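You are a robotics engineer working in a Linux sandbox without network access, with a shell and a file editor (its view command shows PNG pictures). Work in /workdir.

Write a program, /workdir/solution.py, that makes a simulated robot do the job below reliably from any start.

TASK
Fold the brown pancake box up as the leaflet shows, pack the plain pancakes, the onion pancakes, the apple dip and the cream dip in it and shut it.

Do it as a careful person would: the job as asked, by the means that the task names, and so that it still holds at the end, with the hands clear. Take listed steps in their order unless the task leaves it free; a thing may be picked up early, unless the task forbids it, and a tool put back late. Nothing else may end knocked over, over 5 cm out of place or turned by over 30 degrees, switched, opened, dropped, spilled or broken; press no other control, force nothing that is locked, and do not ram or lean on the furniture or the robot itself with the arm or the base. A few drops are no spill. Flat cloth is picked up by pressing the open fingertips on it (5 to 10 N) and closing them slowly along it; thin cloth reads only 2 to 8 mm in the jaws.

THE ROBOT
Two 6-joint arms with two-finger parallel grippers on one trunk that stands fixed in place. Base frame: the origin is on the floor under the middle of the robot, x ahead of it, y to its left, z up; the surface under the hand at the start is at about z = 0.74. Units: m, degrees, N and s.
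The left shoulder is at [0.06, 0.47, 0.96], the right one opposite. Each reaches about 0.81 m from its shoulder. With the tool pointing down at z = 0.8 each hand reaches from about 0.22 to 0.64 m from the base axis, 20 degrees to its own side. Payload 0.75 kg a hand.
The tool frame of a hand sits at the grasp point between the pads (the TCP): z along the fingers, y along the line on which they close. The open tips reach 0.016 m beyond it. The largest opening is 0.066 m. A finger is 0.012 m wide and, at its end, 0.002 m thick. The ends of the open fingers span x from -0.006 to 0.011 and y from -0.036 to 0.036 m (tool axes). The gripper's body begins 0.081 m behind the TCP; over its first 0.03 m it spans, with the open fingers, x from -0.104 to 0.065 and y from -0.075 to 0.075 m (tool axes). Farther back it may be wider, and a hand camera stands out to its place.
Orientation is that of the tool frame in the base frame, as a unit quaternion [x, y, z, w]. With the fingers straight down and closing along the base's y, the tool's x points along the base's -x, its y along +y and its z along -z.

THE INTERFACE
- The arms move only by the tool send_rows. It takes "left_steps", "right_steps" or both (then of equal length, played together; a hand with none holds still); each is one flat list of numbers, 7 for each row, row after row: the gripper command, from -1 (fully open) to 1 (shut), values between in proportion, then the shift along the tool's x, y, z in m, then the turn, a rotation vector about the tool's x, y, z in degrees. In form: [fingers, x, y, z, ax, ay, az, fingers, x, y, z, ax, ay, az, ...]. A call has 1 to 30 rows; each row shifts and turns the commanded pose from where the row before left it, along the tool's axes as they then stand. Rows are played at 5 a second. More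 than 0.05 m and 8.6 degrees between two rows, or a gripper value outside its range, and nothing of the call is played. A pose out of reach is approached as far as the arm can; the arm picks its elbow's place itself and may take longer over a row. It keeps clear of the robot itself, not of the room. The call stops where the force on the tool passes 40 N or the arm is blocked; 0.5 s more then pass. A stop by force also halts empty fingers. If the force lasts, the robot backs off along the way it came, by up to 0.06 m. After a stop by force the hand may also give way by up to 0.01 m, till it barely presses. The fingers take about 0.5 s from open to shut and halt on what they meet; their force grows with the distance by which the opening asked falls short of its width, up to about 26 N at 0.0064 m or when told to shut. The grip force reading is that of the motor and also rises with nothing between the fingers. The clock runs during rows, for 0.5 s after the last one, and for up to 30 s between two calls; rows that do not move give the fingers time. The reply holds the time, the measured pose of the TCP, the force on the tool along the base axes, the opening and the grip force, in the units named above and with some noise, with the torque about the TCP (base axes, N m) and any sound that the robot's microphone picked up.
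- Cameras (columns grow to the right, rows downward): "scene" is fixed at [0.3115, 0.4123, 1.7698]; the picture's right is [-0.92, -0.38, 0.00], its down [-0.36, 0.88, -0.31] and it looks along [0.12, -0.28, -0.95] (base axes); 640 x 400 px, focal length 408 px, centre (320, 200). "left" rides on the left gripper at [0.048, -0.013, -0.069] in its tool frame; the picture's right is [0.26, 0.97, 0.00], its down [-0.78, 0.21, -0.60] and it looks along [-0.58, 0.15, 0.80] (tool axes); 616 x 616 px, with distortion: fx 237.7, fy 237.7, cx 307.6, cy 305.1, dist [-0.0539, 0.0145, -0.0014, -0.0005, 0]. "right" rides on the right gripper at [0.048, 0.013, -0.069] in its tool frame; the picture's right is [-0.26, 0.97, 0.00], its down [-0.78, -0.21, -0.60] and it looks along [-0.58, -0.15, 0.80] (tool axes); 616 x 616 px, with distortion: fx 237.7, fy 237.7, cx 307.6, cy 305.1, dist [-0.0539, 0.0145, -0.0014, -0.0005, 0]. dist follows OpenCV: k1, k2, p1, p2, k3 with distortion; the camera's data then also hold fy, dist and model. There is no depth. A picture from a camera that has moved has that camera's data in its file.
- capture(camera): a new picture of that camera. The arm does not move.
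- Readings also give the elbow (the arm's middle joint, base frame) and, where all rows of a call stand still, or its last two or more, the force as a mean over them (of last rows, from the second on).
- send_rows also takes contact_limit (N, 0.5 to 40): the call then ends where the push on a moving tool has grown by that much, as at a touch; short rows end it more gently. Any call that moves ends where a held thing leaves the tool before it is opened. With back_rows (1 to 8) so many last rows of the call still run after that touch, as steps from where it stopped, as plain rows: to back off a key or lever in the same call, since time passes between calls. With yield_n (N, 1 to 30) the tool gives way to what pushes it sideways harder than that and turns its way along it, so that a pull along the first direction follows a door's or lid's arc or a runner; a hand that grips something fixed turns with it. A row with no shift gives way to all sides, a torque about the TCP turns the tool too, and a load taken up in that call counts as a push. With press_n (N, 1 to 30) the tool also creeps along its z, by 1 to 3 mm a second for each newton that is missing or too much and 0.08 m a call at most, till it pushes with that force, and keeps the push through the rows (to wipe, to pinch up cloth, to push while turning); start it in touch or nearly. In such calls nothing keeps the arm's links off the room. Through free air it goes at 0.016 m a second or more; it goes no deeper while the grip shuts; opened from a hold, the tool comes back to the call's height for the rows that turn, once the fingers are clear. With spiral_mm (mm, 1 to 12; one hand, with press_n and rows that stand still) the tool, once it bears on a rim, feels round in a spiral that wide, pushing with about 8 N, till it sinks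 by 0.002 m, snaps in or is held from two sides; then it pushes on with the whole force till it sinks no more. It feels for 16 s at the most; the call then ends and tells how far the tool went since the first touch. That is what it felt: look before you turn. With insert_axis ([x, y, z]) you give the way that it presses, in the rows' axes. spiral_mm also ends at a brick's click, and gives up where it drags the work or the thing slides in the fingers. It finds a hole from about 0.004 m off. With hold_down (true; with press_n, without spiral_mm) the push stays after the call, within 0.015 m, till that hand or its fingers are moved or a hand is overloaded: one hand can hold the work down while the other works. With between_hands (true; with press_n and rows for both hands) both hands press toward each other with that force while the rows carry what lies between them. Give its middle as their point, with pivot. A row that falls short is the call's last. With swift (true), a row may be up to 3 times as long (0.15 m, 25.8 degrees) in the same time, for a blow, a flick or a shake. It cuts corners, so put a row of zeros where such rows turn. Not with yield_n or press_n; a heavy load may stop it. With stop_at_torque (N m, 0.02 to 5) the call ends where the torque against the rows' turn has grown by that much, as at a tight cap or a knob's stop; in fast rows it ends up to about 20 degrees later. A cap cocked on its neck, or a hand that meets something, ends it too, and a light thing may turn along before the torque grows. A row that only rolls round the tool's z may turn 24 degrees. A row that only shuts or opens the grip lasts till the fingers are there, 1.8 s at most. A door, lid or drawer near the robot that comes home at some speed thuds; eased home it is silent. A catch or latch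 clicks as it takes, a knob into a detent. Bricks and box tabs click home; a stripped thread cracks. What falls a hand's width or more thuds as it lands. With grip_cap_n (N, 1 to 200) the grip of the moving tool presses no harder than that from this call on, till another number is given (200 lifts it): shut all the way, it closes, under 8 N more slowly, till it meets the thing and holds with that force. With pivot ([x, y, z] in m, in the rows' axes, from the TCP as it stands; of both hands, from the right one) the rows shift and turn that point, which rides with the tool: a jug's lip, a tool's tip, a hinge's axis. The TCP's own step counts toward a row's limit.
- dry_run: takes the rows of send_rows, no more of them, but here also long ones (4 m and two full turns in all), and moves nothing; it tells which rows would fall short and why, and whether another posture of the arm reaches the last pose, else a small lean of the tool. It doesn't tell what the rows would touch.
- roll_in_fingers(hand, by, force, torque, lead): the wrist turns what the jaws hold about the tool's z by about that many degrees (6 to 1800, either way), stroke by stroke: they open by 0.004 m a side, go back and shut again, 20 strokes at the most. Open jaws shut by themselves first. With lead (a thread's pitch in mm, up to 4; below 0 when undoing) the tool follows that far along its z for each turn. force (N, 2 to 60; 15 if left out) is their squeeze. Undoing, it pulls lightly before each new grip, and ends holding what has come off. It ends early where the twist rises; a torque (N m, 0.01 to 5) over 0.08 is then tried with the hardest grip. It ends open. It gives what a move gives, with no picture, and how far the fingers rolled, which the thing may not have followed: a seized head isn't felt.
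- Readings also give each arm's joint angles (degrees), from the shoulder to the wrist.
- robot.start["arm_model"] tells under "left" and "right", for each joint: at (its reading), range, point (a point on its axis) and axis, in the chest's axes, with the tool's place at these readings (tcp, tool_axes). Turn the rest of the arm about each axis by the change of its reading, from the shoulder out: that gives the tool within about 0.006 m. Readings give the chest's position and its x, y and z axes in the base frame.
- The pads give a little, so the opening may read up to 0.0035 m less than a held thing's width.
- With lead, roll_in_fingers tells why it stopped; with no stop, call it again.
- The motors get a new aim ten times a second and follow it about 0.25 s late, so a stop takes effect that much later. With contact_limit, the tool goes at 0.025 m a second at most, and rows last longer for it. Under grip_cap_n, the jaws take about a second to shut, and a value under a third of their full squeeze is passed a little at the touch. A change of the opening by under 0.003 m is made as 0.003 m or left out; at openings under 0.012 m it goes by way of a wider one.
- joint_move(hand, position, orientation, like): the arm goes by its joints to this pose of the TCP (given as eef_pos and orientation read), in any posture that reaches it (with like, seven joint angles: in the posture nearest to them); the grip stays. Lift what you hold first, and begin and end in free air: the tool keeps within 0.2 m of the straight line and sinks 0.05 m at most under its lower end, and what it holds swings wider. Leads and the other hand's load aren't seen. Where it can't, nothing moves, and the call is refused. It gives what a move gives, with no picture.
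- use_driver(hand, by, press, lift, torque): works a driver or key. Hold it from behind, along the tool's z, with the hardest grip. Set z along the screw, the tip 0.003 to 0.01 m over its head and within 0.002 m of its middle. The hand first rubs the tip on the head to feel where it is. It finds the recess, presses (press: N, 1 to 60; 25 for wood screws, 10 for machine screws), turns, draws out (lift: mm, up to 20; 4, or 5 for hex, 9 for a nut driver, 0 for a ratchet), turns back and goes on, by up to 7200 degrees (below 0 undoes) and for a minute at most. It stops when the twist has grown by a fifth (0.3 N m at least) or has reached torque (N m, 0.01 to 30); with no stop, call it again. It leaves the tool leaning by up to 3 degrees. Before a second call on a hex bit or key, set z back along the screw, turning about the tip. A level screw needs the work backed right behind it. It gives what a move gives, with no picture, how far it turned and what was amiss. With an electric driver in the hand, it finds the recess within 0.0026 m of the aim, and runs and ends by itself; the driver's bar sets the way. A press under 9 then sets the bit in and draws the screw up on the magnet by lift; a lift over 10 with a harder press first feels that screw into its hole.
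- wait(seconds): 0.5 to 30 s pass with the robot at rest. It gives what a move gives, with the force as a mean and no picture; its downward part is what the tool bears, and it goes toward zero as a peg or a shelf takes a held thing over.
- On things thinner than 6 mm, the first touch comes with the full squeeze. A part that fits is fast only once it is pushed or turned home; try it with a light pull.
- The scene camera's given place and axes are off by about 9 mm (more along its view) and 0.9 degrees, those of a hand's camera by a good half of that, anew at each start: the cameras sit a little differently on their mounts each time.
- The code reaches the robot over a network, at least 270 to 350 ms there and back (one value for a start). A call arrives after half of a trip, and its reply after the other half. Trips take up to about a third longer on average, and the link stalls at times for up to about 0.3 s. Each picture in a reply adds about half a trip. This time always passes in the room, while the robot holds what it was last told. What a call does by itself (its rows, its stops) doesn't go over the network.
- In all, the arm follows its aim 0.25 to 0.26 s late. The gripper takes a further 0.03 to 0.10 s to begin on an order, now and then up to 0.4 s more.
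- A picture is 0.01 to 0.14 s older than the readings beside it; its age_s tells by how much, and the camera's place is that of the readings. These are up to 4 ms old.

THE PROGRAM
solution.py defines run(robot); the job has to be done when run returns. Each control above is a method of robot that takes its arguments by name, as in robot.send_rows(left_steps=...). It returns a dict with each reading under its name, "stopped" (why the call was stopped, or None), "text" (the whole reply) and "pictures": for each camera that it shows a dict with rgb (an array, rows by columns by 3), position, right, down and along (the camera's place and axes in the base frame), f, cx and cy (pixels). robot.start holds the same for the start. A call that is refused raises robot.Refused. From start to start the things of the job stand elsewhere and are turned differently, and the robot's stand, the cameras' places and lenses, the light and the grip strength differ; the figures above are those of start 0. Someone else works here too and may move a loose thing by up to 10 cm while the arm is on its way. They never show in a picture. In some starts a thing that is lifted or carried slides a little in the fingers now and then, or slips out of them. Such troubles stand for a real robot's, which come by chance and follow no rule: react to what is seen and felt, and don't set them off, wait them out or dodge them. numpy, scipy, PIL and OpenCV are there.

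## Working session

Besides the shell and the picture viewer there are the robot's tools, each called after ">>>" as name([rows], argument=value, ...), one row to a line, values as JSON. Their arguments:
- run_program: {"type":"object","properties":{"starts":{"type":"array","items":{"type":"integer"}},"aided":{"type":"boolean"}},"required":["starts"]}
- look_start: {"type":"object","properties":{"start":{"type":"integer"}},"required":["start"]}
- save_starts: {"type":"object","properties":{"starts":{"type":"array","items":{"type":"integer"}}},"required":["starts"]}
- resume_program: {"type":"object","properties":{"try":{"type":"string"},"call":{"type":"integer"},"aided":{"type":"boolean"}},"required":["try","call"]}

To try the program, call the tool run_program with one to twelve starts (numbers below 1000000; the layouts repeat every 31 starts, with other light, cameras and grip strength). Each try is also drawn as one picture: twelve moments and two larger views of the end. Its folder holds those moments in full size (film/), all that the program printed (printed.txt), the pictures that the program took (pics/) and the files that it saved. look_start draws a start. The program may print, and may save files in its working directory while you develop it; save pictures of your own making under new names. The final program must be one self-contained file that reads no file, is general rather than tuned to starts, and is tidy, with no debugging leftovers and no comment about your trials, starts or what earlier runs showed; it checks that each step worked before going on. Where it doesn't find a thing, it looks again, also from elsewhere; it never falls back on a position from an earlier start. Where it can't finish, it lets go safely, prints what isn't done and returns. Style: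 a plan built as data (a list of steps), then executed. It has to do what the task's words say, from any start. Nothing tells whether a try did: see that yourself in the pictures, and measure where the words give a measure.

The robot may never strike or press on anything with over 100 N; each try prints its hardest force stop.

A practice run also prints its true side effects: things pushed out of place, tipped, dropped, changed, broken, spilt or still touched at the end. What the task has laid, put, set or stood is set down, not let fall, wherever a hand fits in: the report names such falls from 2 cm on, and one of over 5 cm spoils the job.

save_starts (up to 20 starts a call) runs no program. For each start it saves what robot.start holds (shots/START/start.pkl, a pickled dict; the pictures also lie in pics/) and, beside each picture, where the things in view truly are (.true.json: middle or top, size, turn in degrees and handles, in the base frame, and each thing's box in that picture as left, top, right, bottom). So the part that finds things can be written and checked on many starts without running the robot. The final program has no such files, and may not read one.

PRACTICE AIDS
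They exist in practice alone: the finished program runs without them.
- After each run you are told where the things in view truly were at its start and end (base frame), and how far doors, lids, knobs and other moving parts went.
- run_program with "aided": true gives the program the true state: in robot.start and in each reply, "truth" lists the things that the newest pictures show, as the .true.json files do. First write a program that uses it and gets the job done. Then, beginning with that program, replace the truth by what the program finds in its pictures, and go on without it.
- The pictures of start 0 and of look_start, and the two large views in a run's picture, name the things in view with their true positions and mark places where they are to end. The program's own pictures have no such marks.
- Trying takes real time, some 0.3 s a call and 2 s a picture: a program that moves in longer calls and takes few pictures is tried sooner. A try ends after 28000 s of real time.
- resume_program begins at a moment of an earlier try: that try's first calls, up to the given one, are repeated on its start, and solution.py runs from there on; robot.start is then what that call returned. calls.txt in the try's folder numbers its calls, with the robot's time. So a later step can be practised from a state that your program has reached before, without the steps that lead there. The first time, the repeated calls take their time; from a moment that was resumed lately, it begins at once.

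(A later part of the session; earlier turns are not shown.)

```bash
cd /workdir && cat src/d_see.py src/d_tubs.py src/e_job.py
```

```text
# ---------------------------------------------------------------- seeing

def camera_pose(picture):
    axes = orthonormal(np.column_stack([picture["right"], picture["down"], picture["along"]]))
    return np.array(picture["position"], float), axes


class View:
    """A picture with its camera; q holds the joint angles of the arm that carries it."""

    def __init__(self, picture, q=None):
        self.q = q
        self.place, self.axes = camera_pose(picture)
        self.focal = np.array([picture["f"], picture.get("fy", picture["f"])])
        self.centre = np.array([picture["cx"], picture["cy"]])
        self.lens = np.array(picture.get("dist", np.zeros(5)), float)
        self.rgb = cv2.GaussianBlur(picture["rgb"].astype(np.float32), (0, 0), 0.7)
        self.light = self.rgb.mean(2)
        self.redness = (self.rgb[..., 0] - self.rgb[..., 1]) / (3 * self.light + 10)

    def carried(self, chain, mount):
        p, R = chain.pose(self.q)
        self.place, self.axes = p + R @ mount[0], R @ mount[1]
        return self

    def project(self, points):
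        local = (np.asarray(points) - self.place) @ self.axes
        x, y = np.moveaxis(local[..., :2] / np.maximum(local[..., 2:], 1e-3), -1, 0)
        k1, k2, p1, p2, k3 = self.lens
        r2 = np.minimum(x * x + y * y, 4.0)
        radial = 1 + r2 * (k1 + r2 * (k2 + r2 * k3))
        u, v = x * radial + 2 * p1 * x * y + p2 * (r2 + 2 * x * x), y * radial + p1 * (r2 + 2 * y * y) + 2 * p2 * x * y
        return np.clip(np.stack([u, v], -1) * self.focal + self.centre, -1e5, 1e5)

    def sample(self, image, pixels, outside=np.nan):
        return map_coordinates(image, [pixels[..., 1], pixels[..., 0]], order=1, cval=outside)


def edge_samples(name, spacing=5.0):
    """Points along a panel's outline, with the outward normal at each (flat coordinates, mm)."""
    corners = np.array(PANELS[name][3], float)
    following = np.roll(corners, -1, 0)
    sense = np.sign((corners[:, 0] * following[:, 1] - corners[:, 1] * following[:, 0]).sum())
    points, normals = [], []
    for a, b in zip(corners, following):
        n = int(np.linalg.norm(b - a) / spacing)
        for k in range(n):
            points.append([*(a + (b - a) * (k + 0.5) / n), CARD / 2])
            normals.append([*(sense * unit(b - a)[::-1] * [1, -1]), 0])
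    return np.array(points), np.array(normals)


SAMPLES = {name: edge_samples(name) for name in PANELS}


def silhouette(view, box):
    """The box's outline as it should show: panel names, flat points (m), pixels and outward directions."""
    covered = np.zeros(view.light.shape, np.uint8)
    found = []
    for name, (points, normals) in SAMPLES.items():
        R, t = box.placing(name)
        world = points * MM @ R.T + t
        ahead = (world - view.place) @ view.axes[:, 2] > 0.02
        if not ahead.any():
            continue
        points, normals, world = points[ahead], normals[ahead], world[ahead]
        pixels = view.project(world)
        cv2.fillPoly(covered, [np.round(pixels).astype(np.int32)], 1)
        along = view.project(world + np.cross(UP, normals) * MM @ R.T) - pixels
        out = along[:, ::-1] * [1, -1] / (np.linalg.norm(along, axis=1, keepdims=True) + 1e-9)
        out *= np.sign(((view.project(world + normals * MM @ R.T) - pixels) * out).sum(1))[:, None]
        face = np.sign(((view.project(world + R[:, 2] * MM) - pixels) * out).sum(1))
        flat = (points + np.outer(face, UP) * CARD / 2) * MM
        found.append((np.full(len(flat), name), flat, view.project(flat @ R.T + t), out))
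    names, flat, pixels, out = (np.concatenate(part) for part in zip(*found))
    free = np.all([view.sample(covered, pixels + out * d, 1) == 0 for d in (2.5, 6)], 0)
    return names[free], flat[free], pixels[free], out[free]


class Edges:
    """Where brown card gives way to the green table, near the outline that a box should have."""

    def __init__(self, view, box, reach):
        names, flat, pixels, out = silhouette(view, box)
        offsets = np.arange(-reach - 4, reach + 4.1, 0.5)
        lines = pixels[:, None] + out[:, None] * offsets[:, None]
        red, light = view.sample(view.redness, lines), view.sample(view.light, lines, 0)
        inner, outer = (red[:, :-16] + red[:, 3:-13]) / 2, (red[:, 13:-3] + red[:, 16:]) / 2
        before, after, middle = red[:, 8:-8], red[:, 9:-7], (inner + outer) / 2
        lit = np.minimum(light[:, :-16], light[:, 16:]) > 45
        step = lit & (inner - outer > 0.06) & (inner - outer < 0.19) & (before > middle) & (after <= middle)
        distance = np.where(step, offsets[8:-8] + 0.5 * (before - middle) / np.where(step, before - after, 1), np.inf)
        nearest = distance[np.arange(len(distance)), np.abs(distance).argmin(1)] if len(distance) else np.zeros(0)
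        hit = np.isfinite(nearest)
        self.view, self.expected = view, names
        self.names, self.flat, self.out = names[hit], flat[hit], out[hit]
        self.pixels = pixels[hit] + self.out * nearest[hit, None]
        self.groups = {name: self.names == name for name in set(self.names)}

    def misfit(self, box):
        world = np.zeros_like(self.flat)
        for name, group in self.groups.items():
            R, t = box.placing(name)
            world[group] = self.flat[group] @ R.T + t
        return ((self.view.project(world) - self.pixels) * self.out).sum(1)


def fit_outline(views, model, spread, reaches):
    """Fit values, each about as large as its spread, for which model(values) gives the box that the views show."""
    spread = np.array(spread, float)
    x = np.zeros(len(spread))
    for reach in reaches:
        box = model(x * spread)
        edges = [Edges(view, box, reach) for view in views]
        width = max(reach / 6, 0.7)

        def residuals(x):
            box = model(x * spread)
            r = np.concatenate([e.misfit(box) for e in edges]) / width
            return np.r_[0.5 * np.sign(r) * np.sqrt(np.log1p(r * r)), x]

        result = least_squares(residuals, x, method="lm", max_nfev=12 * (len(x) + 1), xtol=1e-3, ftol=1e-4)
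        x = result.x
    box = model(x * spread)
    good = np.concatenate([e.names[np.abs(e.misfit(box)) < 1.5] for e in edges])
    doubt = np.sqrt(np.diag(np.linalg.inv(result.jac.T @ result.jac))) * spread
    return x * spread, doubt, good


def find_blank(view):
    """A rough place of the flat blank, and the share of its outline that shows there."""
    cell, corner, half = 0.004, np.array([-0.25, -0.55]), 90
    grid = np.stack(np.meshgrid(*[np.arange(n) * cell + c for n, c in zip((330, 390), corner)], indexing="ij"), -1)
    pixels = view.project(np.dstack([grid, np.full(grid.shape[:2], TABLE)]))
    red, light = view.sample(view.redness, pixels, 0), view.sample(view.light, pixels, 0)
    work = (np.abs(grid - [0.42, 0.2]) < [0.2, 0.42]).all(2)
    lit = light > 0.6 * np.percentile(light[work], 70)
    level = np.percentile(red[work & lit], 15)
    kind = (lit * np.select([red < level + 0.06, red < level + 0.21], [-1.0, 1.0])).astype(np.float32)
    best = (-np.inf, None)
    for yaw in range(-180, 180, 2):
        shape = np.zeros((2 * half + 1, 2 * half + 1), np.uint8)
        for name in PANELS:
            corners = Box(0, 0, yaw).outline(name)[:, 1::-1] / cell + half
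            cv2.fillPoly(shape, [np.round(corners).astype(np.int32)], 1)
        ring = np.ones((7, 7), np.uint8)
        band = 2.0 * shape - cv2.erode(shape, ring) - cv2.dilate(shape, ring)
        score = cv2.matchTemplate(kind, band.astype(np.float32), cv2.TM_CCORR) / np.abs(band).sum()
        i = np.unravel_index(score.argmax(), score.shape)
        if score[i] > best[0]:
            best = (score[i], Box(*(corner + (np.array(i) + half) * cell), yaw))
    return best[1], best[0]


def calibrate(arm, views, box):
    """Fit the arm's joint offsets, its height and its camera's mount, and the flat blank's place, to pictures."""
    def model(x):
        arm.chain = arm.told.corrected(x[:6], UP * x[6] * MM)
        arm.mount = (arm.told_mount[0] + x[7:10] * MM, from_rotvec(x[10:13]) @ arm.told_mount[1])
        for view in views:
            view.carried(arm.chain, arm.mount)
        return box.but(x=box.x + x[13] * MM, y=box.y + x[14] * MM, yaw=box.yaw + x[15])

    spread = [0.7, 0.7, 0.7, 3, 3, 3, 4, 4, 4, 4, 0.5, 0.5, 0.5, 20, 20, 4]
    x, doubt, good = fit_outline(views, model, spread, (40, 30, 20, 12, 6, 3, 3))
    return model(x), x, doubt, good



TUB_RADIUS, TUB_HEIGHT = 27.8, 26.5
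TRAY_FLOOR = 4.0
RAYS = np.array([heading(azimuth)[:2] for azimuth in range(0, 360, 10)])


def level_picture(view, middle, half):
    """The logarithm of the colours on a level square round a point, a cell for each mm."""
    offsets = np.arange(-half, half + 1) * MM
    grid = middle + np.dstack([*np.meshgrid(offsets, offsets, indexing="ij"), np.zeros((len(offsets),) * 2)])
    pixels = view.project(grid).astype(np.float32)
    return np.log(cv2.remap(view.rgb, pixels[..., 0], pixels[..., 1], cv2.INTER_LINEAR) + 8)


def on_rings(picture, cell, radii):
    """A picture's values along rays from a cell: rays by radii by colours."""
    cells = (cell + RAYS[:, None] * np.asarray(radii)[:, None]).astype(np.float32)
    return cv2.remap(picture, cells[..., 1], cells[..., 0], cv2.INTER_LINEAR, borderMode=cv2.BORDER_REPLICATE)


def roundness(picture):
    """For each cell, how plainly a rim of a tub's size runs round it."""
    rows, columns = np.gradient(cv2.GaussianBlur(picture, (0, 0), 1.2), axis=(0, 1))
    score = 0
    for ray in RAYS:
        edge = np.minimum(np.linalg.norm(rows * ray[0] + columns * ray[1], axis=2), 0.06)
        score += cv2.warpAffine(edge, np.c_[np.eye(2), -TUB_RADIUS * ray[::-1]], edge.shape)
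    return score / len(RAYS) / 0.06
# ---------------------------------------------------------------- the job

REST = {"left": Pose([0.30, 0.56, 0.96], pointing(0, 90, -90), FULL_GAP),
        "right": Pose([0.33, -0.25, 0.99], pointing(0, 90, -90), FULL_GAP)}

# Where each hand looks at the flat blank from: shift (m), height (m), azimuth, dip and roll.
LOOKS = {"left": [(-0.06, 0.0, 0.20, 0, 90, -90), (0.02, -0.10, 0.15, 70, 90, -90), (0.03, 0.0, 0.13, 30, 55, 90),
                  (0.10, 0.08, 0.17, -150, 90, -90), (0.02, 0.14, 0.15, -80, 90, -90), (0.0, 0.05, 0.12, -90, 50, 180),
                  (0.03, 0.0, 0.13, -80, 55, 90), (0.0, 0.04, 0.13, 150, 70, 90)],
         "right": [(0.0, -0.02, 0.20, 90, 90, -90), (0.05, -0.05, 0.16, 135, 90, -90), (0.0, 0.06, 0.22, 20, 55, 135),
                   (-0.04, -0.02, 0.15, 50, 90, -90), (0.05, 0.08, 0.12, 100, 40, 0), (0.0, 0.10, 0.15, 90, 40, 90)]}


class Job:
    def __init__(self, robot):
        self.robot = robot
        self.left, self.right = Arm(robot, "left"), Arm(robot, "right")
        self.left.partner, self.right.partner = self.right, self.left
        self.box = None

    def scene(self):
        return View(self.robot.capture(camera="scene")["pictures"]["scene"])

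    def survey(self, arm, centre):
        """Look at the blank from all sides, to learn the arm's errors and the blank's place as this arm finds it."""
        poses = [Pose([centre[0] + x, centre[1] + y, TABLE + height], pointing(*angles), FULL_GAP)
                 for x, y, height, *angles in LOOKS[arm.name]]
        arm.anchor(poses[0])
        views = []
        for pose in poses:
            arm.travel(pose, rest=2)
            views.append(arm.look())
        rough, share = find_blank(views[0])
        box, x, doubt, good = calibrate(arm, views, rough)
        print(arm.name, "share", share, "x", x, "\n doubt", doubt, len(good), "box", box.x, box.y, box.yaw)
        arm.settle(FULL_GAP, arm.aim)
        return box

    def find_box(self):
        rough, share = find_blank(View(self.robot.start["pictures"]["scene"]))
        self.box = self.survey(self.left, (np.clip(rough.x, 0.36, 0.42), rough.y))
        self.left.travel(REST["left"])
        seen = self.survey(self.right, (0.36, 0.0))
        twist = self.box.yaw - seen.yaw
        foot = self.right.chain.points[0]
        shift = self.box.at(0, 0) - foot - turn(UP, twist) @ (seen.at(0, 0) - foot)
        self.right.chain = self.right.chain.corrected(np.eye(6)[0] * twist * self.right.chain.axes[0, 2], shift)
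        self.right.settle(FULL_GAP, self.right.aim)
        print("twist", twist, "shift", shift * 1e3)
        self.right.travel(REST["right"])
```

```bash
cd /workdir && cat src/f_fold.py src/g_pack.py
```

```text
# ---------------------------------------------------------------- folding

BENCH = Box(0.405, 0.29, -82)  # where the box is worked on
PAD = np.array([2.5, 0.0, 6.0]) * MM


def sprung(angle):
    """Where a crease comes to rest after it has been bent so far."""
    return 0.572 * max(angle - 12.6, 0)


def flat(x, y, z=0.0):
    return np.array([x, y, z]) * MM


def aloft(pose, height=115):
    return pose.but(shift=UP * max(TABLE + height * MM - pose.place[2], 0))


def prying(box, panel, edge, slope, azimuth, dip, gap, depth=13):
    """The lower finger under a panel: its pad at the panel's edge, or its tip on the face once that is steeper."""
    inset = depth * (slope > dip)
    spot = np.array(edge) - np.multiply(PANELS[panel][1], inset)
    return Pose(box.on(panel, *spot, 0), box.pointing(azimuth, dip), gap, fingertip(-1, gap) - flat(0, 0, depth - inset))


class Folder(Job):
    def steer(self, way, **options):
        """Lead the left hand through pairs of the box's state and the hand's pose."""
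        self.left.move(*[pose for _, pose in way], **options)
        self.box = way[-1][0]

    def lead(self, panel, grasp, *states, lift=0):
        """Take the box through these states by a panel that the left hand holds."""
        way = [(self.box, None)]
        for state in states:
            way += [(box, box.carry(panel, grasp).but(shift=UP * lift * MM)) for box in way[-1][0].toward(state)]
        self.steer(way[1:])

    def approach(self, pose, run_up, ahead=0):
        """Bring the left hand to a pose from above the walls, the last part along its fingers."""
        above = aloft(pose.backed(run_up))
        self.left.travel(above.but(shift=self.box.axes @ flat(0, -ahead)))
        self.left.move(above, pose.backed(run_up), pose, step=14)

    def retreat(self, run_up):
        back = self.left.goal.backed(run_up)
        self.left.move(back, aloft(back), step=16)

    def locate(self, *panels, views=None, spread=8):
        """Look where the box stands and how far these panels are folded."""
        old = self.box

        def model(x):
            return old.but({p: old.folds[p] + a for p, a in zip(panels, x[3:])},
                           x=old.x + x[0] * MM, y=old.y + x[1] * MM, yaw=old.yaw + x[2])

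        x, doubt, good = fit_outline(views or [self.left.look()], model, [spread, spread, spread / 2] + [8] * len(panels),
                                     (30, 20, 12, 6, 3))
        self.box = model(x)
        print("locate", x, doubt, len(good), {p: round(self.box.folds[p]) for p in panels})

    def pinch_up(self, panel, edge, azimuth, side, gap, force, angle=52):
        """Raise a flat flap between one fingertip at its edge and one pressed down at its crease."""
        arm, inward, shove = self.left, heading(azimuth), 3
        level = np.degrees((CARD - 0.3) / gap)

        def grasp(depth, height, tilt, push=0):
            axes = turn(np.cross(inward, UP), tilt) @ frame(-UP, inward * side)
            return Pose(flat(*edge, height) + inward * depth * MM, axes, gap, fingertip(-side, gap), -UP * push)

        def pose(*values):
            return self.box.carry("floor", grasp(*values))

        arm.travel(pose(-8, 50, 8))
        arm.move(pose(-8, 3, 8), step=10)
        arm.move(pose(-6, 0, 8), pose(shove, 0, 8), pose(shove, 0, level), pose(shove, 0, level, 1.7 * force),
                 step=2.5, rest=1)
        arm.grip(0, rows=5, cap=force)
        self.box = self.box.shifted(*inward[:2] * shove)
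        say("pinched")
        shut = grasp(0, 0, level, 1.7 * force).but(gap=0)
        self.lead(panel, shut, self.box.but({panel: angle}))
        say("raised")
        self.lead(panel, shut, self.box.but({panel: sprung(angle) + 4}))
        say("eased")
        arm.play([(arm.goal.but(gap=FULL_GAP, push=-UP * 5), arm.q_goal)] * 3, grip_cap_n=200)
        arm.move(arm.goal.backed(20).but(shift=UP * 0.005), arm.goal.backed(20).but(shift=UP * 0.06), step=12)
        say("off")

    def raise_back_wall(self):
        arm, ear = self.left, "left back ear"
        self.spot = flat(-136, 106, CARD / 2)
        grasp = self.ear_grasp
        self.pinch_up(ear, (-EAR_EDGE, 94), 0, -1, 60, 6)
        slant = np.clip(self.box.yaw + 125, 0, 40)
        arm.travel(self.box.but({ear: 42}).carry(ear, grasp(slant, 40)).backed(50).but(shift=UP * 0.04))
        self.locate(ear)
        around = self.box.but({ear: 42}).carry(ear, grasp(slant, 36))
        arm.move(around.backed(50), around, step=10)
        say("around")
        arm.grip(0, rows=4)
        self.box = self.box.but({ear: 41})
        self.locate(ear)
        x, y, z = self.box.local(arm.point(PAD))
        self.spot = flat(-EAR_CREASE - np.hypot(x + EAR_CREASE, z - CARD / 2), y, CARD / 2)
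        say(f"gripped {self.spot * 1e3}")
        far = max(self.box.outline(name)[:, 0].max() for name in PANELS)
        turned = self.box.but({ear: 42}, y=BENCH.y, yaw=BENCH.yaw)
        turned.x = min(BENCH.x, turned.x + far - turned.outline("tuck")[:, 0].max())
        self.lead(ear, grasp(slant), turned, lift=2)
        if slant < 40:
            arm.grip(12)
            arm.move(turned.carry(ear, grasp(40, 12)))
            arm.grip(0)
        say("turned")
        for wall, angle in [(10, 40), (25, 27), (45, 7), (62, 0)]:
            self.lead(ear, grasp(40), turned.but({"back wall": wall, ear: angle}), lift=4)
            say(f"{wall} {angle}")
        self.lead(ear, grasp(40), self.box.but(x=BENCH.x), lift=4)
        self.hold()
        mark("upright")
        self.lead(ear, grasp(40), *[self.box.but({"back wall": w, ear: e}) for w, e in [(110, 0), (128, -6), (110, 0), (72, 4)]], lift=2)
        say("eased")
        arm.grip(30)
        back = arm.goal.backed(60)
        arm.move(back, aloft(back.but(shift=self.box.axes @ flat(0, -100))))
        say("released")

    def ear_grasp(self, slant, gap=0):
        return Pose(self.spot, pointing(-slant, 0), gap, PAD)

    def hold(self):
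        """Press the right end of the box down with the right hand: on its wall, or on the flap while that lies flat."""
        if self.box.folds["right outer"] > 45:
            pose = Pose(self.box.at(86, -5, 63), self.box.pointing(178, 35, 90), 0, TIP - flat(5, 0))
        else:
            pose = Pose(self.box.at(205, -22, CARD), self.box.pointing(165, 58, 90), 60, TIP - flat(5, 0))
        self.right.travel(pose.backed(70).but(shift=UP * 0.03))
        self.right.move(pose.but(shift=UP * 0.008))
        self.right.move(pose, pose.but(push=-UP * 16), step=2.5, rest=1)
        say("hold", self.right)

    def unhold(self):
        pose = self.right.goal.but(push=(0, 0, 0))
        self.right.move(pose, pose.but(shift=UP * 0.02), step=7)
        self.right.move(pose.backed(70).but(shift=UP * 0.03))

    def stroke(self, panel, pose_at, *folds, step=4):
        """Push a panel through these folds; pose_at gives the hand's pose for each state of the box."""
        boxes = [self.box.but({panel: fold}) for a, b in zip(folds, folds[1:]) for fold in sweep(a, b, step)]
        self.steer([(box, pose_at(box)) for box in boxes])

    def behind_wall(self, wall):
        """Where the fingertip has to be to push a long wall inward, for each state of the box."""
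        def front(box):
            fold = box.folds[wall]
            return prying(box, wall, (55, -WALL_EDGE), fold, 90, ramp(fold, [30, 60, 90, 130], [76, 80, 85, 72]), 44)

        def back(box):
            fold = box.folds[wall]
            axes = box.pointing(ramp(fold, [95, 122], [-12, -25]), ramp(fold, [95, 122, 134], [25, 55, 68]))
            spot = ramp(fold, [120, 134], [-135, -78]), ramp(fold, [120, 134], [212, 123])
            return Pose(box.on(wall, *spot, ramp(fold, [95, 122], [-9, -3])), axes, 0)

        return {"front wall": front, "back wall": back}[wall]

    def push_wall(self, wall, start, end, force=0):
        pose_at = self.behind_wall(wall)
        if wall == "front wall":
            self.approach(pose_at(self.box.but({wall: start})).but(shift=self.box.axes @ flat(0, -8)), 0)
        else:
            self.approach(pose_at(self.box.but({wall: start})), 110)
        say("behind")
        self.stroke(wall, pose_at, start, end, step=3)
        if force:
            self.left.move(self.left.goal.but(push=-UP * force), rest=3)
        say("bent")
        self.stroke(wall, pose_at, end, 92)
        self.stroke(wall, pose_at, 92, 74, step=2)
        say("eased")
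        self.box = self.box.but({wall: 86})
        self.retreat(30 if wall == "front wall" else 110)

    def swing_ear(self, end, most=160):
        ear, s = f"left {end} ear", {"front": -1, "back": 1}[end]

        def pose_at(box):
            fold = box.folds[ear]
            if end == "front":
                axes = box.pointing(ramp(fold, [0, 150], [-5, -22]), ramp(fold, [0, 150], [62, 58]))
            else:
                axes = box.pointing(ramp(fold, [0, 130, 160], [-10, 10, 20]), ramp(fold, [0, 90], [43, 52]),
                                    lean=ramp(fold, [0, 90], [0, 20]))
            return Pose(box.on(ear, -150, s * 85, -ramp(fold, [0, 50], [12, 4])), axes, 0)

        start = -22
        self.approach(pose_at(self.box.but({ear: start})), 70, 80 * (end == 'back'))
        say("behind")
        self.stroke(ear, pose_at, start, most, step=5)
        self.left.grip(0)
        say("swung")
        self.stroke(ear, pose_at, most, 75, step=4)
        say("eased")
        self.box = self.box.but({ear: 91})
        self.retreat(70)

    def square_ear(self, end):
        """Nip an ear for a moment where it has to stand."""
        y, lean = {"front": (-20, 4), "back": (19, 14)}[end]
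        pose = Pose(self.box.at(-100.5, y, 30), self.box.pointing(0, 90, 0, lean), 40)
        self.left.travel(pose.backed(60))
        self.left.move(pose, step=12, rest=1)
        self.left.grip(0, rows=4)
        say("nipped")
        self.left.grip(24)
        self.left.move(self.left.goal.backed(60), step=12)
        say("squared")

    def fork(self, x, z, dip, gap=0):
        """The fingers one over the other across the left end of the box, with the upper one's tip at x, z."""
        mirror = self.box.mirror
        return Pose(self.box.at(x, -20, z), self.box.pointing(0, dip, 90 + 90 * mirror, 10), gap, fingertip(-mirror, gap))

    def raise_side(self):
        """Raise the outer wall, lay the inner wall over it and press the crease between them."""
        arm, fork = self.left, self.fork
        self.approach(fork(-245, 10, 42), 30)
        arm.move(fork(-224, 13, 42), step=6)
        arc = [(angle, ramp(angle, [6, 15, 30], [121, 114, 106])) for angle in sweep(6, 94, 4)]
        arm.move(*[fork(-SIDE_CREASE - r * cos(a), CARD / 2 + r * sin(a), ramp(a, [50, 94], [42, 34])) for a, r in arc])
        say("raised")
        arm.move(fork(-83, 100, 28), fork(-69, 93, 20), fork(-64, 83, 16), fork(-63, 77, 16), step=3, rest=1)
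        say("over")
        arm.move(*[fork(x, z, 16).but(push=-UP * force) for x, z, force in [(-62, 75, 8), (-61, 74, 14), (-60, 72, 20)]],
                 step=1, rest=2)
        say("ironed")
        arm.move(fork(-59, 76, 16), fork(-75, 90, 16), fork(-120, 100, 20), step=5)
        say("off")

    def straddle(self, x, z, dip):
        """The fork opened so far that its lower finger lies on the outer wall."""
        gap = (x + 105.3) / sin(dip) if dip < 90 else (x + 105.3) * sin(dip) + (z - 65) * cos(dip)
        return self.fork(x, z, dip, min(gap, FULL_GAP))

    def roll_side(self):
        """Roll the inner wall down into the box with one finger while the other holds the outer wall up."""
        arm, fork = self.left, self.fork
        arm.move(fork(-150, 115, 28, FULL_GAP), step=10)
        mark("ironed")
        arm.move(fork(-112, 95, 30, FULL_GAP), fork(-87, 96, 35, FULL_GAP), fork(-66, 88, 45, 63), step=6)
        arm.move(*[self.straddle(*p) for p in [(-57, 75, 58), (-53, 60, 74), (-57, 43, 90), (-66, 29, 101)]], step=4)
        say("rolled")
        arm.move(self.straddle(-77, 19, 108), step=4)
        say("low")
        arm.move(self.straddle(-95, 25, 108), step=3)
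        say("closed")
        arm.grip(0)
        say("squeezed")
        arm.grip(0, cap=2)
        arm.move(fork(-106.5, 24, 100), fork(-100, 22, 90), fork(-100, 17, 90), step=2, rest=2)
        say("seated")
        arm.grip(40)
        self.retreat(60)
        say("off")

    def press_side(self):
        """Press the wall's rim down so that the tabs click into the floor."""
        arm = self.left
        pose = Pose(self.box.at(-98, -15, 64), self.box.pointing(0, 90, -90), 44)
        arm.travel(pose.backed(50))
        arm.move(pose.backed(6), step=10)
        arm.move(pose, pose.but(push=-UP * 30), step=2, rest=2)
        say("pressed")
        arm.move(pose, pose.backed(50), step=10)
        self.box = self.box.but({"front wall": 88, "back wall": 88, "left front ear": 90, "left back ear": 90,
                                 "left outer": 90, "left rim": 90, "left inner": 90})

    def carry_box(self, x, y, angle=0):
        """Take the box by its left wall and put it down elsewhere, turned clockwise by an angle."""
        arm = self.left
        grasp = Pose(flat(-100, -20, 36), pointing(0, 90, 90 + 90 * self.box.mirror, 10), 0)
        around = self.box.carry("floor", grasp.but(gap=34))
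        arm.travel(around.backed(60))
        arm.move(around, step=12)
        arm.grip(0)
        say("gripped")
        arm.move(arm.goal.but(shift=UP * 0.006))
        self.lead("floor", grasp, self.box.but(x=x, y=y, yaw=self.box.yaw - angle), lift=6)
        say("carried")
        arm.move(self.box.carry("floor", grasp), step=3, rest=1)
        arm.grip(30)
        arm.move(arm.goal.backed(60), step=12)
        say("down")


# ---------------------------------------------------------------- packing

COUNTER = Box(0.43, 0.21, -82)  # where the box is filled and shut
HANDOVER = np.array([0.30, 0.115, TABLE])  # where the right hand leaves a tub for the left one
PLACES = {"plain pancakes": (-35, 35), "onion pancakes": (35, 35), "apple dip": (-35, -29), "cream dip": (35, -29)}
SOFT_GRIP = 4


def tub_grasp(foot, axes, gap=FULL_GAP):
    return Pose(foot + UP * 0.018, axes, gap, PAD)


class Packer(Folder):
    def pick(self, arm, name, foot, axes):
        arm.travel(tub_grasp(foot, axes).backed(90), rest=2)
        foot = self.spot_tub(arm, name, foot)
        grasp = tub_grasp(foot, axes)
        arm.move(grasp.backed(40), step=14)
        arm.move(grasp, step=6, rest=1)
        say("around", arm)
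        arm.grip(0, rows=5, cap=SOFT_GRIP)
        say("gripped", arm)

    def put(self, arm, foot, axes, height, *via):
        grasp = tub_grasp(foot, axes, 0)
        up = arm.goal.but(shift=UP * (TABLE + (height + 18) * MM - arm.goal.place[2]))
        above = grasp.but(shift=UP * (up.place[2] - grasp.place[2]))
        arm.move(up, step=10)
        arm.move(*[above.but(shift=shift) for shift in via], above, step=18, rest=1)
        say("above", arm)
        arm.look()
        arm.move(grasp.but(shift=UP * 0.006), step=9)
        arm.move(grasp.but(shift=-UP * 0.001), step=2.5, rest=1)
        say("down", arm)
        arm.grip(61.5)
        arm.move(arm.goal.backed(90), step=12, rest=1)
        say("off", arm)

    def bring(self, name):
        arm, foot = self.right, self.tubs[name]

        def axes(foot, dip):
            x, y = foot[:2] - arm.chain.points[0, :2]
            return pointing(np.degrees(np.arctan2(y, x)), dip, -90)

        dip = ramp(np.linalg.norm(foot[:2] - arm.chain.points[0, :2]), [0.64, 0.70], [70, 55])
        self.pick(arm, name, foot, axes(foot, dip))
        self.put(arm, HANDOVER, axes(HANDOVER, dip), 42, flat(0, -120))
        arm.travel(REST["right"])

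    def stow(self, name):
        arm, (x, y) = self.left, PLACES[name]
        axes = self.box.pointing(0, 90, 0, 25 * (y > 0))
        self.pick(arm, name, HANDOVER, turn(UP, 60) @ axes)
        self.put(arm, self.box.at(x, y, CARD), axes, 74)
        arm.look()
```

```bash
cd /workdir && cat dev/harness.py; echo ------; cat ex/m.py; echo ------; cat ex/k.py; echo -----; cat /tmp/m2.py; echo ------; cat dev/mock.py; echo -----; cat dev/design.py; echo ----; cat dev/load.py; ls ex dev runs
```

```text
# ======== dev harness
import pickle,base64,zlib,re as _re
np.set_printoptions(precision=2,suppress=True,linewidth=220)
class Logged:
    def __init__(s,robot,base):
        s._r=robot; s.start=robot.start; s.Refused=robot.Refused; s.log=[('start',{},robot.start)]; s.n=base; s.T={}; s.seen=[]; s.clock=robot.start.get('clock',0); s.upd(robot.start)
    def upd(s,r):
        s.clock=r.get('clock',s.clock)
        if 'truth' in r: s.seen=[]
        for t in r.get('truth',[]): n=t['name'].replace('brown pancake box','').strip() or 'box'; s.T[n]=t; s.seen.append(n)
    def __getattr__(s,name):
        f=getattr(s._r,name)
        def call(**kw):
            r=f(**kw); s.n+=1; s.log.append((name,kw,r)); s.upd(r)
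            if r.get('stopped'): print(f'#{s.n} STOP',r['stopped'][:200])
            for l in r.get('text','').splitlines():
                if _re.search('reach|sound|click|heard|thud',l) and name!='capture': print(f'#{s.n} NOTE',l[:200])
            return r
        return call
def plain(o):
    if isinstance(o,Logged): return '@robot'
    if type(o).__name__ in ('Arm','Chain','Pose','Box','Job','Folder','Packer','Tub'): return {'@':type(o).__name__,**{k:plain(v) for k,v in vars(o).items() if k!='partner'}}
    if isinstance(o,dict): return {k:plain(v) for k,v in o.items()}
    if isinstance(o,(list,tuple)): return type(o)(plain(v) for v in o)
    return None if type(o).__name__=='View' else o
def unplain(o,robot):
    if isinstance(o,str) and o=='@robot': return robot
    if isinstance(o,dict) and '@' in o:
        x=object.__new__(TOP() if o['@'] in ('Job','Folder','Packer') else globals()[o['@']]); vars(x).update({k:unplain(v,robot) for k,v in o.items() if k!='@'})
        if o['@']=='Box': vars(x).setdefault('mirror',1)
        if o['@']=='Arm': vars(x).setdefault('unsure',True); vars(x).setdefault('clicks',0)
        if isinstance(x,Job): x.left.partner,x.right.partner=x.right,x.left
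        return x
    if isinstance(o,dict): return {k:unplain(v,robot) for k,v in o.items()}
    if isinstance(o,(list,tuple)): return type(o)(unplain(v,robot) for v in o)
    return o
MARKS={}; J=None
def TOP(): return globals().get('Packer',Folder)
def mark(name): MARKS[name]=(J.robot.n,plain(J)); print(f'== {name} #{J.robot.n} t={J.robot.clock:.0f}',state())
def true_box():
    b=J.robot.T['box']; return Box(*b['centre'][:2],b['yaw'],{n:tf(n) for n in PANELS})
def tf(n):
    n={'tuck':'tuck flap'}.get(n,n).replace('outer','outer wall').replace('inner','inner wall').replace('rim','wall top').replace('wing','lid wing')
    return J.robot.T.get(n,{}).get('now',0.0)
def state():
    r=J.robot
    if 'box' not in r.T or J.box is None: return ''
    W=''
    for w in ('back','front'):
        for n in (f'left {w} ear',f'right {w} ear'):
            if n in r.seen and f'{w} wall' not in r.seen:
                a=np.array(r.T[n]['axis'])@turn(UP,r.T['box']['yaw']); a=a*np.sign(a[2]+1e-9); W+=f"{w[0]}w~{np.degrees(np.arctan2(a[2],a[1]*(1 if w=='back' else -1))):.0f} "; break
    b=r.T['box']; d=(np.array([*b['centre'][:2],0])-J.box.at(0,0))@turn(UP,-82)/MM
    return f"d({d[0]:.0f},{d[1]:.0f},{(b['yaw']-J.box.yaw+180)%360-180:.0f}) "+(f"tilt{b['tilt']} " if b['tilt'] else '')+W+' '.join(f"{''.join(w[0] for w in n.split())}={r.T[n]['now']:.0f}" for n in r.seen if abs(r.T[n].get('now',0))>1.5)
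def say(label,arm=None):
    a=arm or J.left; B=J.box.axes; f=lambda v,k=0: '('+','.join(f'{x:.{k}f}' for x in v)+')'
    print(f"#{J.robot.n} {label} {a.name[0]}{f(J.box.local(a.point(a.goal.at)))} e{f(a.miss@B/MM,1)} F{f(a.force@B)} op{a.opening:.1f} |",state())
def run(robot):
    global J
    base,saved=pickle.loads(zlib.decompress(base64.b64decode(STATE))) if STATE else (0,None)
    robot=Logged(robot,base); J=unplain(saved,robot) if saved else TOP()(robot)
    try: main(J)
    except Trouble as e: print('TROUBLE',e)
    finally: mark('end'); pickle.dump(robot.log,open('log.pkl','wb')); pickle.dump(MARKS,open('marks.pkl','wb'))
------
def look(j,*p):
    vs=[]
    for at,ang in [((-150,-10,140),(0,65,90)),((-190,-120,120),(35,48,90))]:
        j.left.travel(Pose(j.box.at(*at),j.box.pointing(*ang),66),rest=1); vs.append(j.left.look())
    j.locate(*p,views=vs); say('looked')
def spot(j,arm,name,foot):
    arm.look(); t=j.robot.T.get(name)
    if t is None: return foot
    f=np.array([*t['centre'][:2],foot[2]])-np.array([0.0062,-0.0046,0])
    print(name,t['centre'],t['tilt'],f-foot); return f
Packer.spot_tub=spot
def main(j):
    j.unhold(); j.right.travel(REST['right'])
    j.carry_box(COUNTER.x,COUNTER.y,j.box.yaw-COUNTER.yaw); j.box=j.box.mirrored()
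    mark('back')
    j.left.move(j.left.goal.but(shift=j.box.axes@flat(-60,-60,60)))
    look(j); mark('seen')
    j.right.travel(Pose([0.40,-0.15,0.94],pointing(30,80,-90),66),rest=2); j.right.look(); j.right.travel(REST['right'])
    j.tubs={k:np.array([*v,0.744])-np.array([0.0062,-0.0046,0]) for k,v in zip(PLACES,[(0.478,-0.209),(0.578,-0.133),(0.483,-0.127),(0.573,-0.215)])}
    for k in PLACES:
        j.bring(k); j.stow(k); t=j.robot.T.get(k)
        if t: print(k,true_box().local(t['centre']),t['tilt'])
        j.left.travel(Pose(j.box.at(-60,-60,150),j.box.pointing(0,90,0),66))
    mark('packed')
------
def look(j,*p):
    vs=[]
    for at,ang in [((-150,-10,140),(0,65,90)),((-190,-120*j.box.mirror+ (0 if j.box.mirror>0 else -130),120),(35*(j.box.mirror>0),48,90))]:
        j.left.travel(Pose(j.box.at(*at),j.box.pointing(*ang),66),rest=1); vs.append(j.left.look())
    j.locate(*p,views=vs); say('looked')
def main(j):
    j.box=j.box.but({"front wall": 88, "back wall": 88, "left front ear": 90, "left back ear": 90,"left outer": 90, "left rim": 90, "left inner": 90,'right back ear':-10})
    j.right.aim=j.right.read_pose
    j.unhold(); j.right.travel(REST['right'])
    j.left.move(j.left.goal.but(shift=j.box.axes@flat(-150,-30,0)))
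    look(j,'right back ear','right front ear')
    j.carry_box(0.42,0.205,180+j.box.yaw+82); j.box=j.box.mirrored(); j.box.yaw+=360
    look(j,'left back ear','left front ear'); mark('turned')
    j.hold(); 
    j.pinch_up('left inner',(-237.7,-32),0,1,65,9); look(j,'left back ear','left front ear','left inner'); mark('inner')
    j.swing_ear('back'); j.swing_ear('front'); mark('swung')
    j.raise_side(); j.roll_side(); j.press_side(); mark('side2')
-----
Packer.spot_tub=lambda j,arm,name,foot: foot
def main(j):
    T=all_truth(n); j.box=COUNTER.but({k:90 for k in PANELS if not any(w in k for w in ('lid','tuck','wing','floor'))})
    j.tubs={k:np.array([*T[k]['centre'][:2],.744]) for k in NAMES}
    for k in NAMES: j.bring(k)
------
# mock.py exp.py start | run mark : kinematic dry run with clearance checks (perception stubbed)
import sys,io,contextlib,os
ARGS=sys.argv[1:]
exec(open('/workdir/dev/load.py').read())
class Refused(Exception): pass
class Mock:
    Refused=Refused
    def __init__(s,start):
        s.start=start; s.st={k:v for k,v in start.items() if k!='truth'}; s.st['text']=''; s.ch={h:Chain(start['arm_model'][h],np.array(start['chest position'])) for h in HANDS}
        s.cmd={h:(np.array(s.st[h+'_eef_pos']),Rotation.from_quat(s.st[h+'_orientation']).as_matrix()) for h in HANDS}
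        s.q={h:np.array(s.st[h+'_joint angles'])[MOVING_JOINTS] for h in HANDS}
    def put(s,h,p,R,like=None):
        q,m=s.ch[h].solve(p,R,s.q[h] if like is None else like)
        if m>0.002: print('MOCK: out of reach',h,p,m,q.round(0))
        if like is None and np.abs(q-s.q[h]).max()>22: print('MOCK: joint jump',h,s.q[h].round(0),q.round(0))
        s.q[h]=q; s.cmd[h]=(p,R); a=getattr(J,h); qq=a.q_goal if like is None else q; p,R=s.ch[h].pose(qq)
        s.st[h+'_eef_pos']=list(p); s.st[h+'_orientation']=list(Rotation.from_matrix(R).as_quat()); s.st[h+'_joint angles']=list(np.insert(qq,2,0))
    def send_rows(s,**kw):
        for h in s.ch:
            if h+'_steps' in kw:
                rows=np.reshape(kw[h+'_steps'],(-1,7)); assert len(rows)<=30
                for r in rows:
                    assert np.linalg.norm(r[1:4])<=0.05 and np.linalg.norm(r[4:])<=8.6,r
                    p,R=s.cmd[h]; s.put(h,p+R@r[1:4],R@from_rotvec(r[4:])); s.st[h+'_opening']=max((1-r[0])*0.033,0.0022)
        s.st['clock']+=0.8+0.2*len(rows); return dict(s.st)
    def joint_move(s,hand,position,orientation,like=None):
        s.put(hand,np.array(position),Rotation.from_quat(orientation).as_matrix(),np.array(like)[MOVING_JOINTS]); return dict(s.st)
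    def capture(s,camera): return dict(stopped=None,pictures=s.start['pictures'])
    def wait(s,seconds): return dict(s.st)
from scipy.spatial import cKDTree
LIM=float(os.environ.get('LIM',8)); WAY=None
def check(arm,items):
    worst={}; Q=[]; other=J.right if arm is J.left else J.left; O=cKDTree(arm_cloud(other.chain,other.name,other.q_goal,other.goal.gap)[0])
    for k,(box,gap,q) in enumerate(items):
        Q.append(q); W,tag=arm_cloud(arm.chain,arm.name,q,gap); c={}
        if box is not None:
            for n in PANELS:
                d=panel_dist(box,n,W)
                if not TRAVEL: d[tag=='tip']=99
                i=d.argmin(); c[n]=(d[i],tag[i])
            c.update({k_:v for k_,v in clear(arm.chain,arm.name,q,gap,box,PANELS).items() if k_ not in PANELS})
        d=O.query(W)[0]; c['arm']=(d.min()/MM-15,tag[d.argmin()])
        for n,v in c.items():
            if v[0]<worst.get(n,(LIM,))[0]: worst[n]=(*v,k)
    Q=np.array(Q); L=arm.chain.limits; m=min((Q-L[:,0]).min(),(L[:,1]-Q).min()); q5=np.abs(Q[:,4]).min()
    txt=' '.join(f'{n}:{v[0]:.0f}({v[1]}@{v[2]}/{len(items)})' for n,v in worst.items())+(f' LIMIT {m:.0f} {Q[np.minimum(Q-L[:,0],L[:,1]-Q).min(1).argmin()].round(0)}' if m<8 else '')+(f' Q5 {q5:.0f}' if q5<20 else '')+(f' ELBOW {Q[:,2].min():.0f}' if Q[:,2].min()<35 else '')
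    if txt:
        import traceback; fr=[f for f in traceback.extract_stack() if f.filename=='<string>' and f.name not in ('play','move','travel','steer','lead','check','play2','travel2','steer2','grip','<module>','main')]
        print('  !',arm.name[0],'/'.join(f'{f.name}:{f.lineno}' for f in fr[-2:]),txt)
_play=Arm.play; _steer=Folder.steer
def play2(self,track,**kw):
    if WAY is None: items=[(J.box,p.gap,q) for p,q in track]
    else:
        items=[]; k=0
        for p,q in track:
            items.append((WAY[min(k,len(WAY)-1)][0],p.gap,q))
            if k<len(WAY) and np.allclose(p.tcp,WAY[k][1].tcp,atol=1e-6) and np.allclose(p.axes,WAY[k][1].axes,atol=1e-6): k+=1
    if items: check(self,items)
    return _play(self,track,**kw)
def steer2(self,way,*a,**kw):
    global WAY
    WAY=way
    try: return _steer(self,way,*a,**kw)
    finally: WAY=None
TRAVEL=False; _travel=Arm.travel
def travel2(*a,**k):
    global TRAVEL
    TRAVEL=True
    try: return _travel(*a,**k)
    finally: TRAVEL=False
Arm.travel=travel2; Arm.play=play2; Folder.steer=steer2
exec(open('/workdir/dev/stubs.py').read())
def say(label,arm=None):
    if os.environ.get('V'): a=arm or J.left; print(label,a.q.round(0),J.box.local(a.point()).round(0))
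def mark(name): print('==',name,'calls',J.robot.n,'t %.0f'%J.robot.clock)
exec(open(ARGS[0]).read())
if len(ARGS)==3 and '_' in ARGS[1]:
    job,L=load(ARGS[1],ARGS[2]); n=int(ARGS[1].split('start')[1])%31; s0=pickle.load(open(f'/workdir/shots/{n}/start.pkl','rb')); m=Mock(s0); R_=Logged(m,0); J=job; J.robot=R_
    for h in HANDS:
        a=getattr(J,h); a.robot=R_; m.q[h]=a.q.copy(); m.put(h,*a.aim)
    todo=[None]
else: todo=ARGS[1:]
for n in todo:
    if n is not None:
        n=int(n); print('start',n); R_=Logged(Mock(pickle.load(open(f'/workdir/shots/{n}/start.pkl','rb'))),0); J=TOP()(R_); J.box=STARTS[n]
        for h in HANDS: getattr(J,h).anchor(REST[h])
    try: main(J)
    except Trouble as e:
        import traceback; print('TROUBLE',e,[f'{f.name}:{f.lineno}' for f in traceback.extract_tb(e.__traceback__)][2:])
    mark('end')
-----
import glob,pickle,warnings,json,time,sys
warnings.filterwarnings('ignore')
for f in sorted(glob.glob('/workdir/src/[a-x]_*.py')): exec(open(f).read())
exec(open('/workdir/dev/geom.py').read())
np.set_printoptions(precision=3,suppress=True,linewidth=200)
st=pickle.load(open('/workdir/shots/13/start.pkl','rb'))
CH={h:Chain(st['arm_model'][h],np.array(st['chest position'])) for h in HANDS}
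def truth(n,cam='scene'): return {t['name']:t for t in json.load(open(f'/workdir/shots/{n}/pics/000_{cam}.true.json'))['things']}
def true_box(n):
    b=truth(n)['brown pancake box']; return Box(*b['centre'][:2],b['yaw'])
STARTS=[true_box(n) for n in range(20)]
def all_truth(n): return {**truth(n,'left'),**truth(n,'right'),**truth(n)}
NAMES=['plain pancakes','onion pancakes','apple dip','cream dip']
----
exec(open('/workdir/dev/design.py').read())
STATE=None; exec(open('/workdir/dev/harness.py').read()); np.set_printoptions(precision=3)
def rundir(r): return glob.glob(f'/workdir/runs/{r}*')[0]
def load(r,m='end'):
    d=rundir(r); return unplain(pickle.load(open(d+'/marks.pkl','rb'))[m][1],None),pickle.load(open(d+'/log.pkl','rb'))
def views(job,log,h):
    out=[]; a=getattr(job,h)
    for i,(n,kw,r) in enumerate(log):
        if h+'_eef_pos' in r: a.read(r); last=r
        if n=='capture' and kw['camera']==h:
            class R_:
                def capture(camera): return r
            a.robot=R_; v=a.look(); v.raw=r['pictures'][h]['rgb']; v.opening=a.opening; v.truth=last.get('truth'); v.call=i; out.append(v)
    return out
dev:
cam.py
design.py
flat.py
geom.py
harness.py
load.py
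mock.py
mont.py
old
rect.py
stubs.py
t_blank.py
t_loc.py
t_tub.py

ex:
a.py
b.py
c.py
cal.py
d.py
e.py
f.py
g.py
h.py
i.py
j.py
k.py
l.py
lib.py
m.py
slide.py

runs:
002_start2
003_start13
004_start13
005_start13
005_start19
006_start13
007_start13
008_start13
009_start13
010_start13
011_start13
012_start13
013_start13
014_start13
015_start13
016_start13
017_start13
018_start13
019_start13
020_start13
020_start9
021_start13
022_start13
023_start13
024_start13
025_start13
026_start13
027_start13
028_start13
029_start13
030_start13
031_start13
032_start13
033_start13
034_start13
035_start13
036_start13
037_start13
038_start13
039_start13
040_start13
041_start13
042_start13
043_start13
044_start13
045_start13
```

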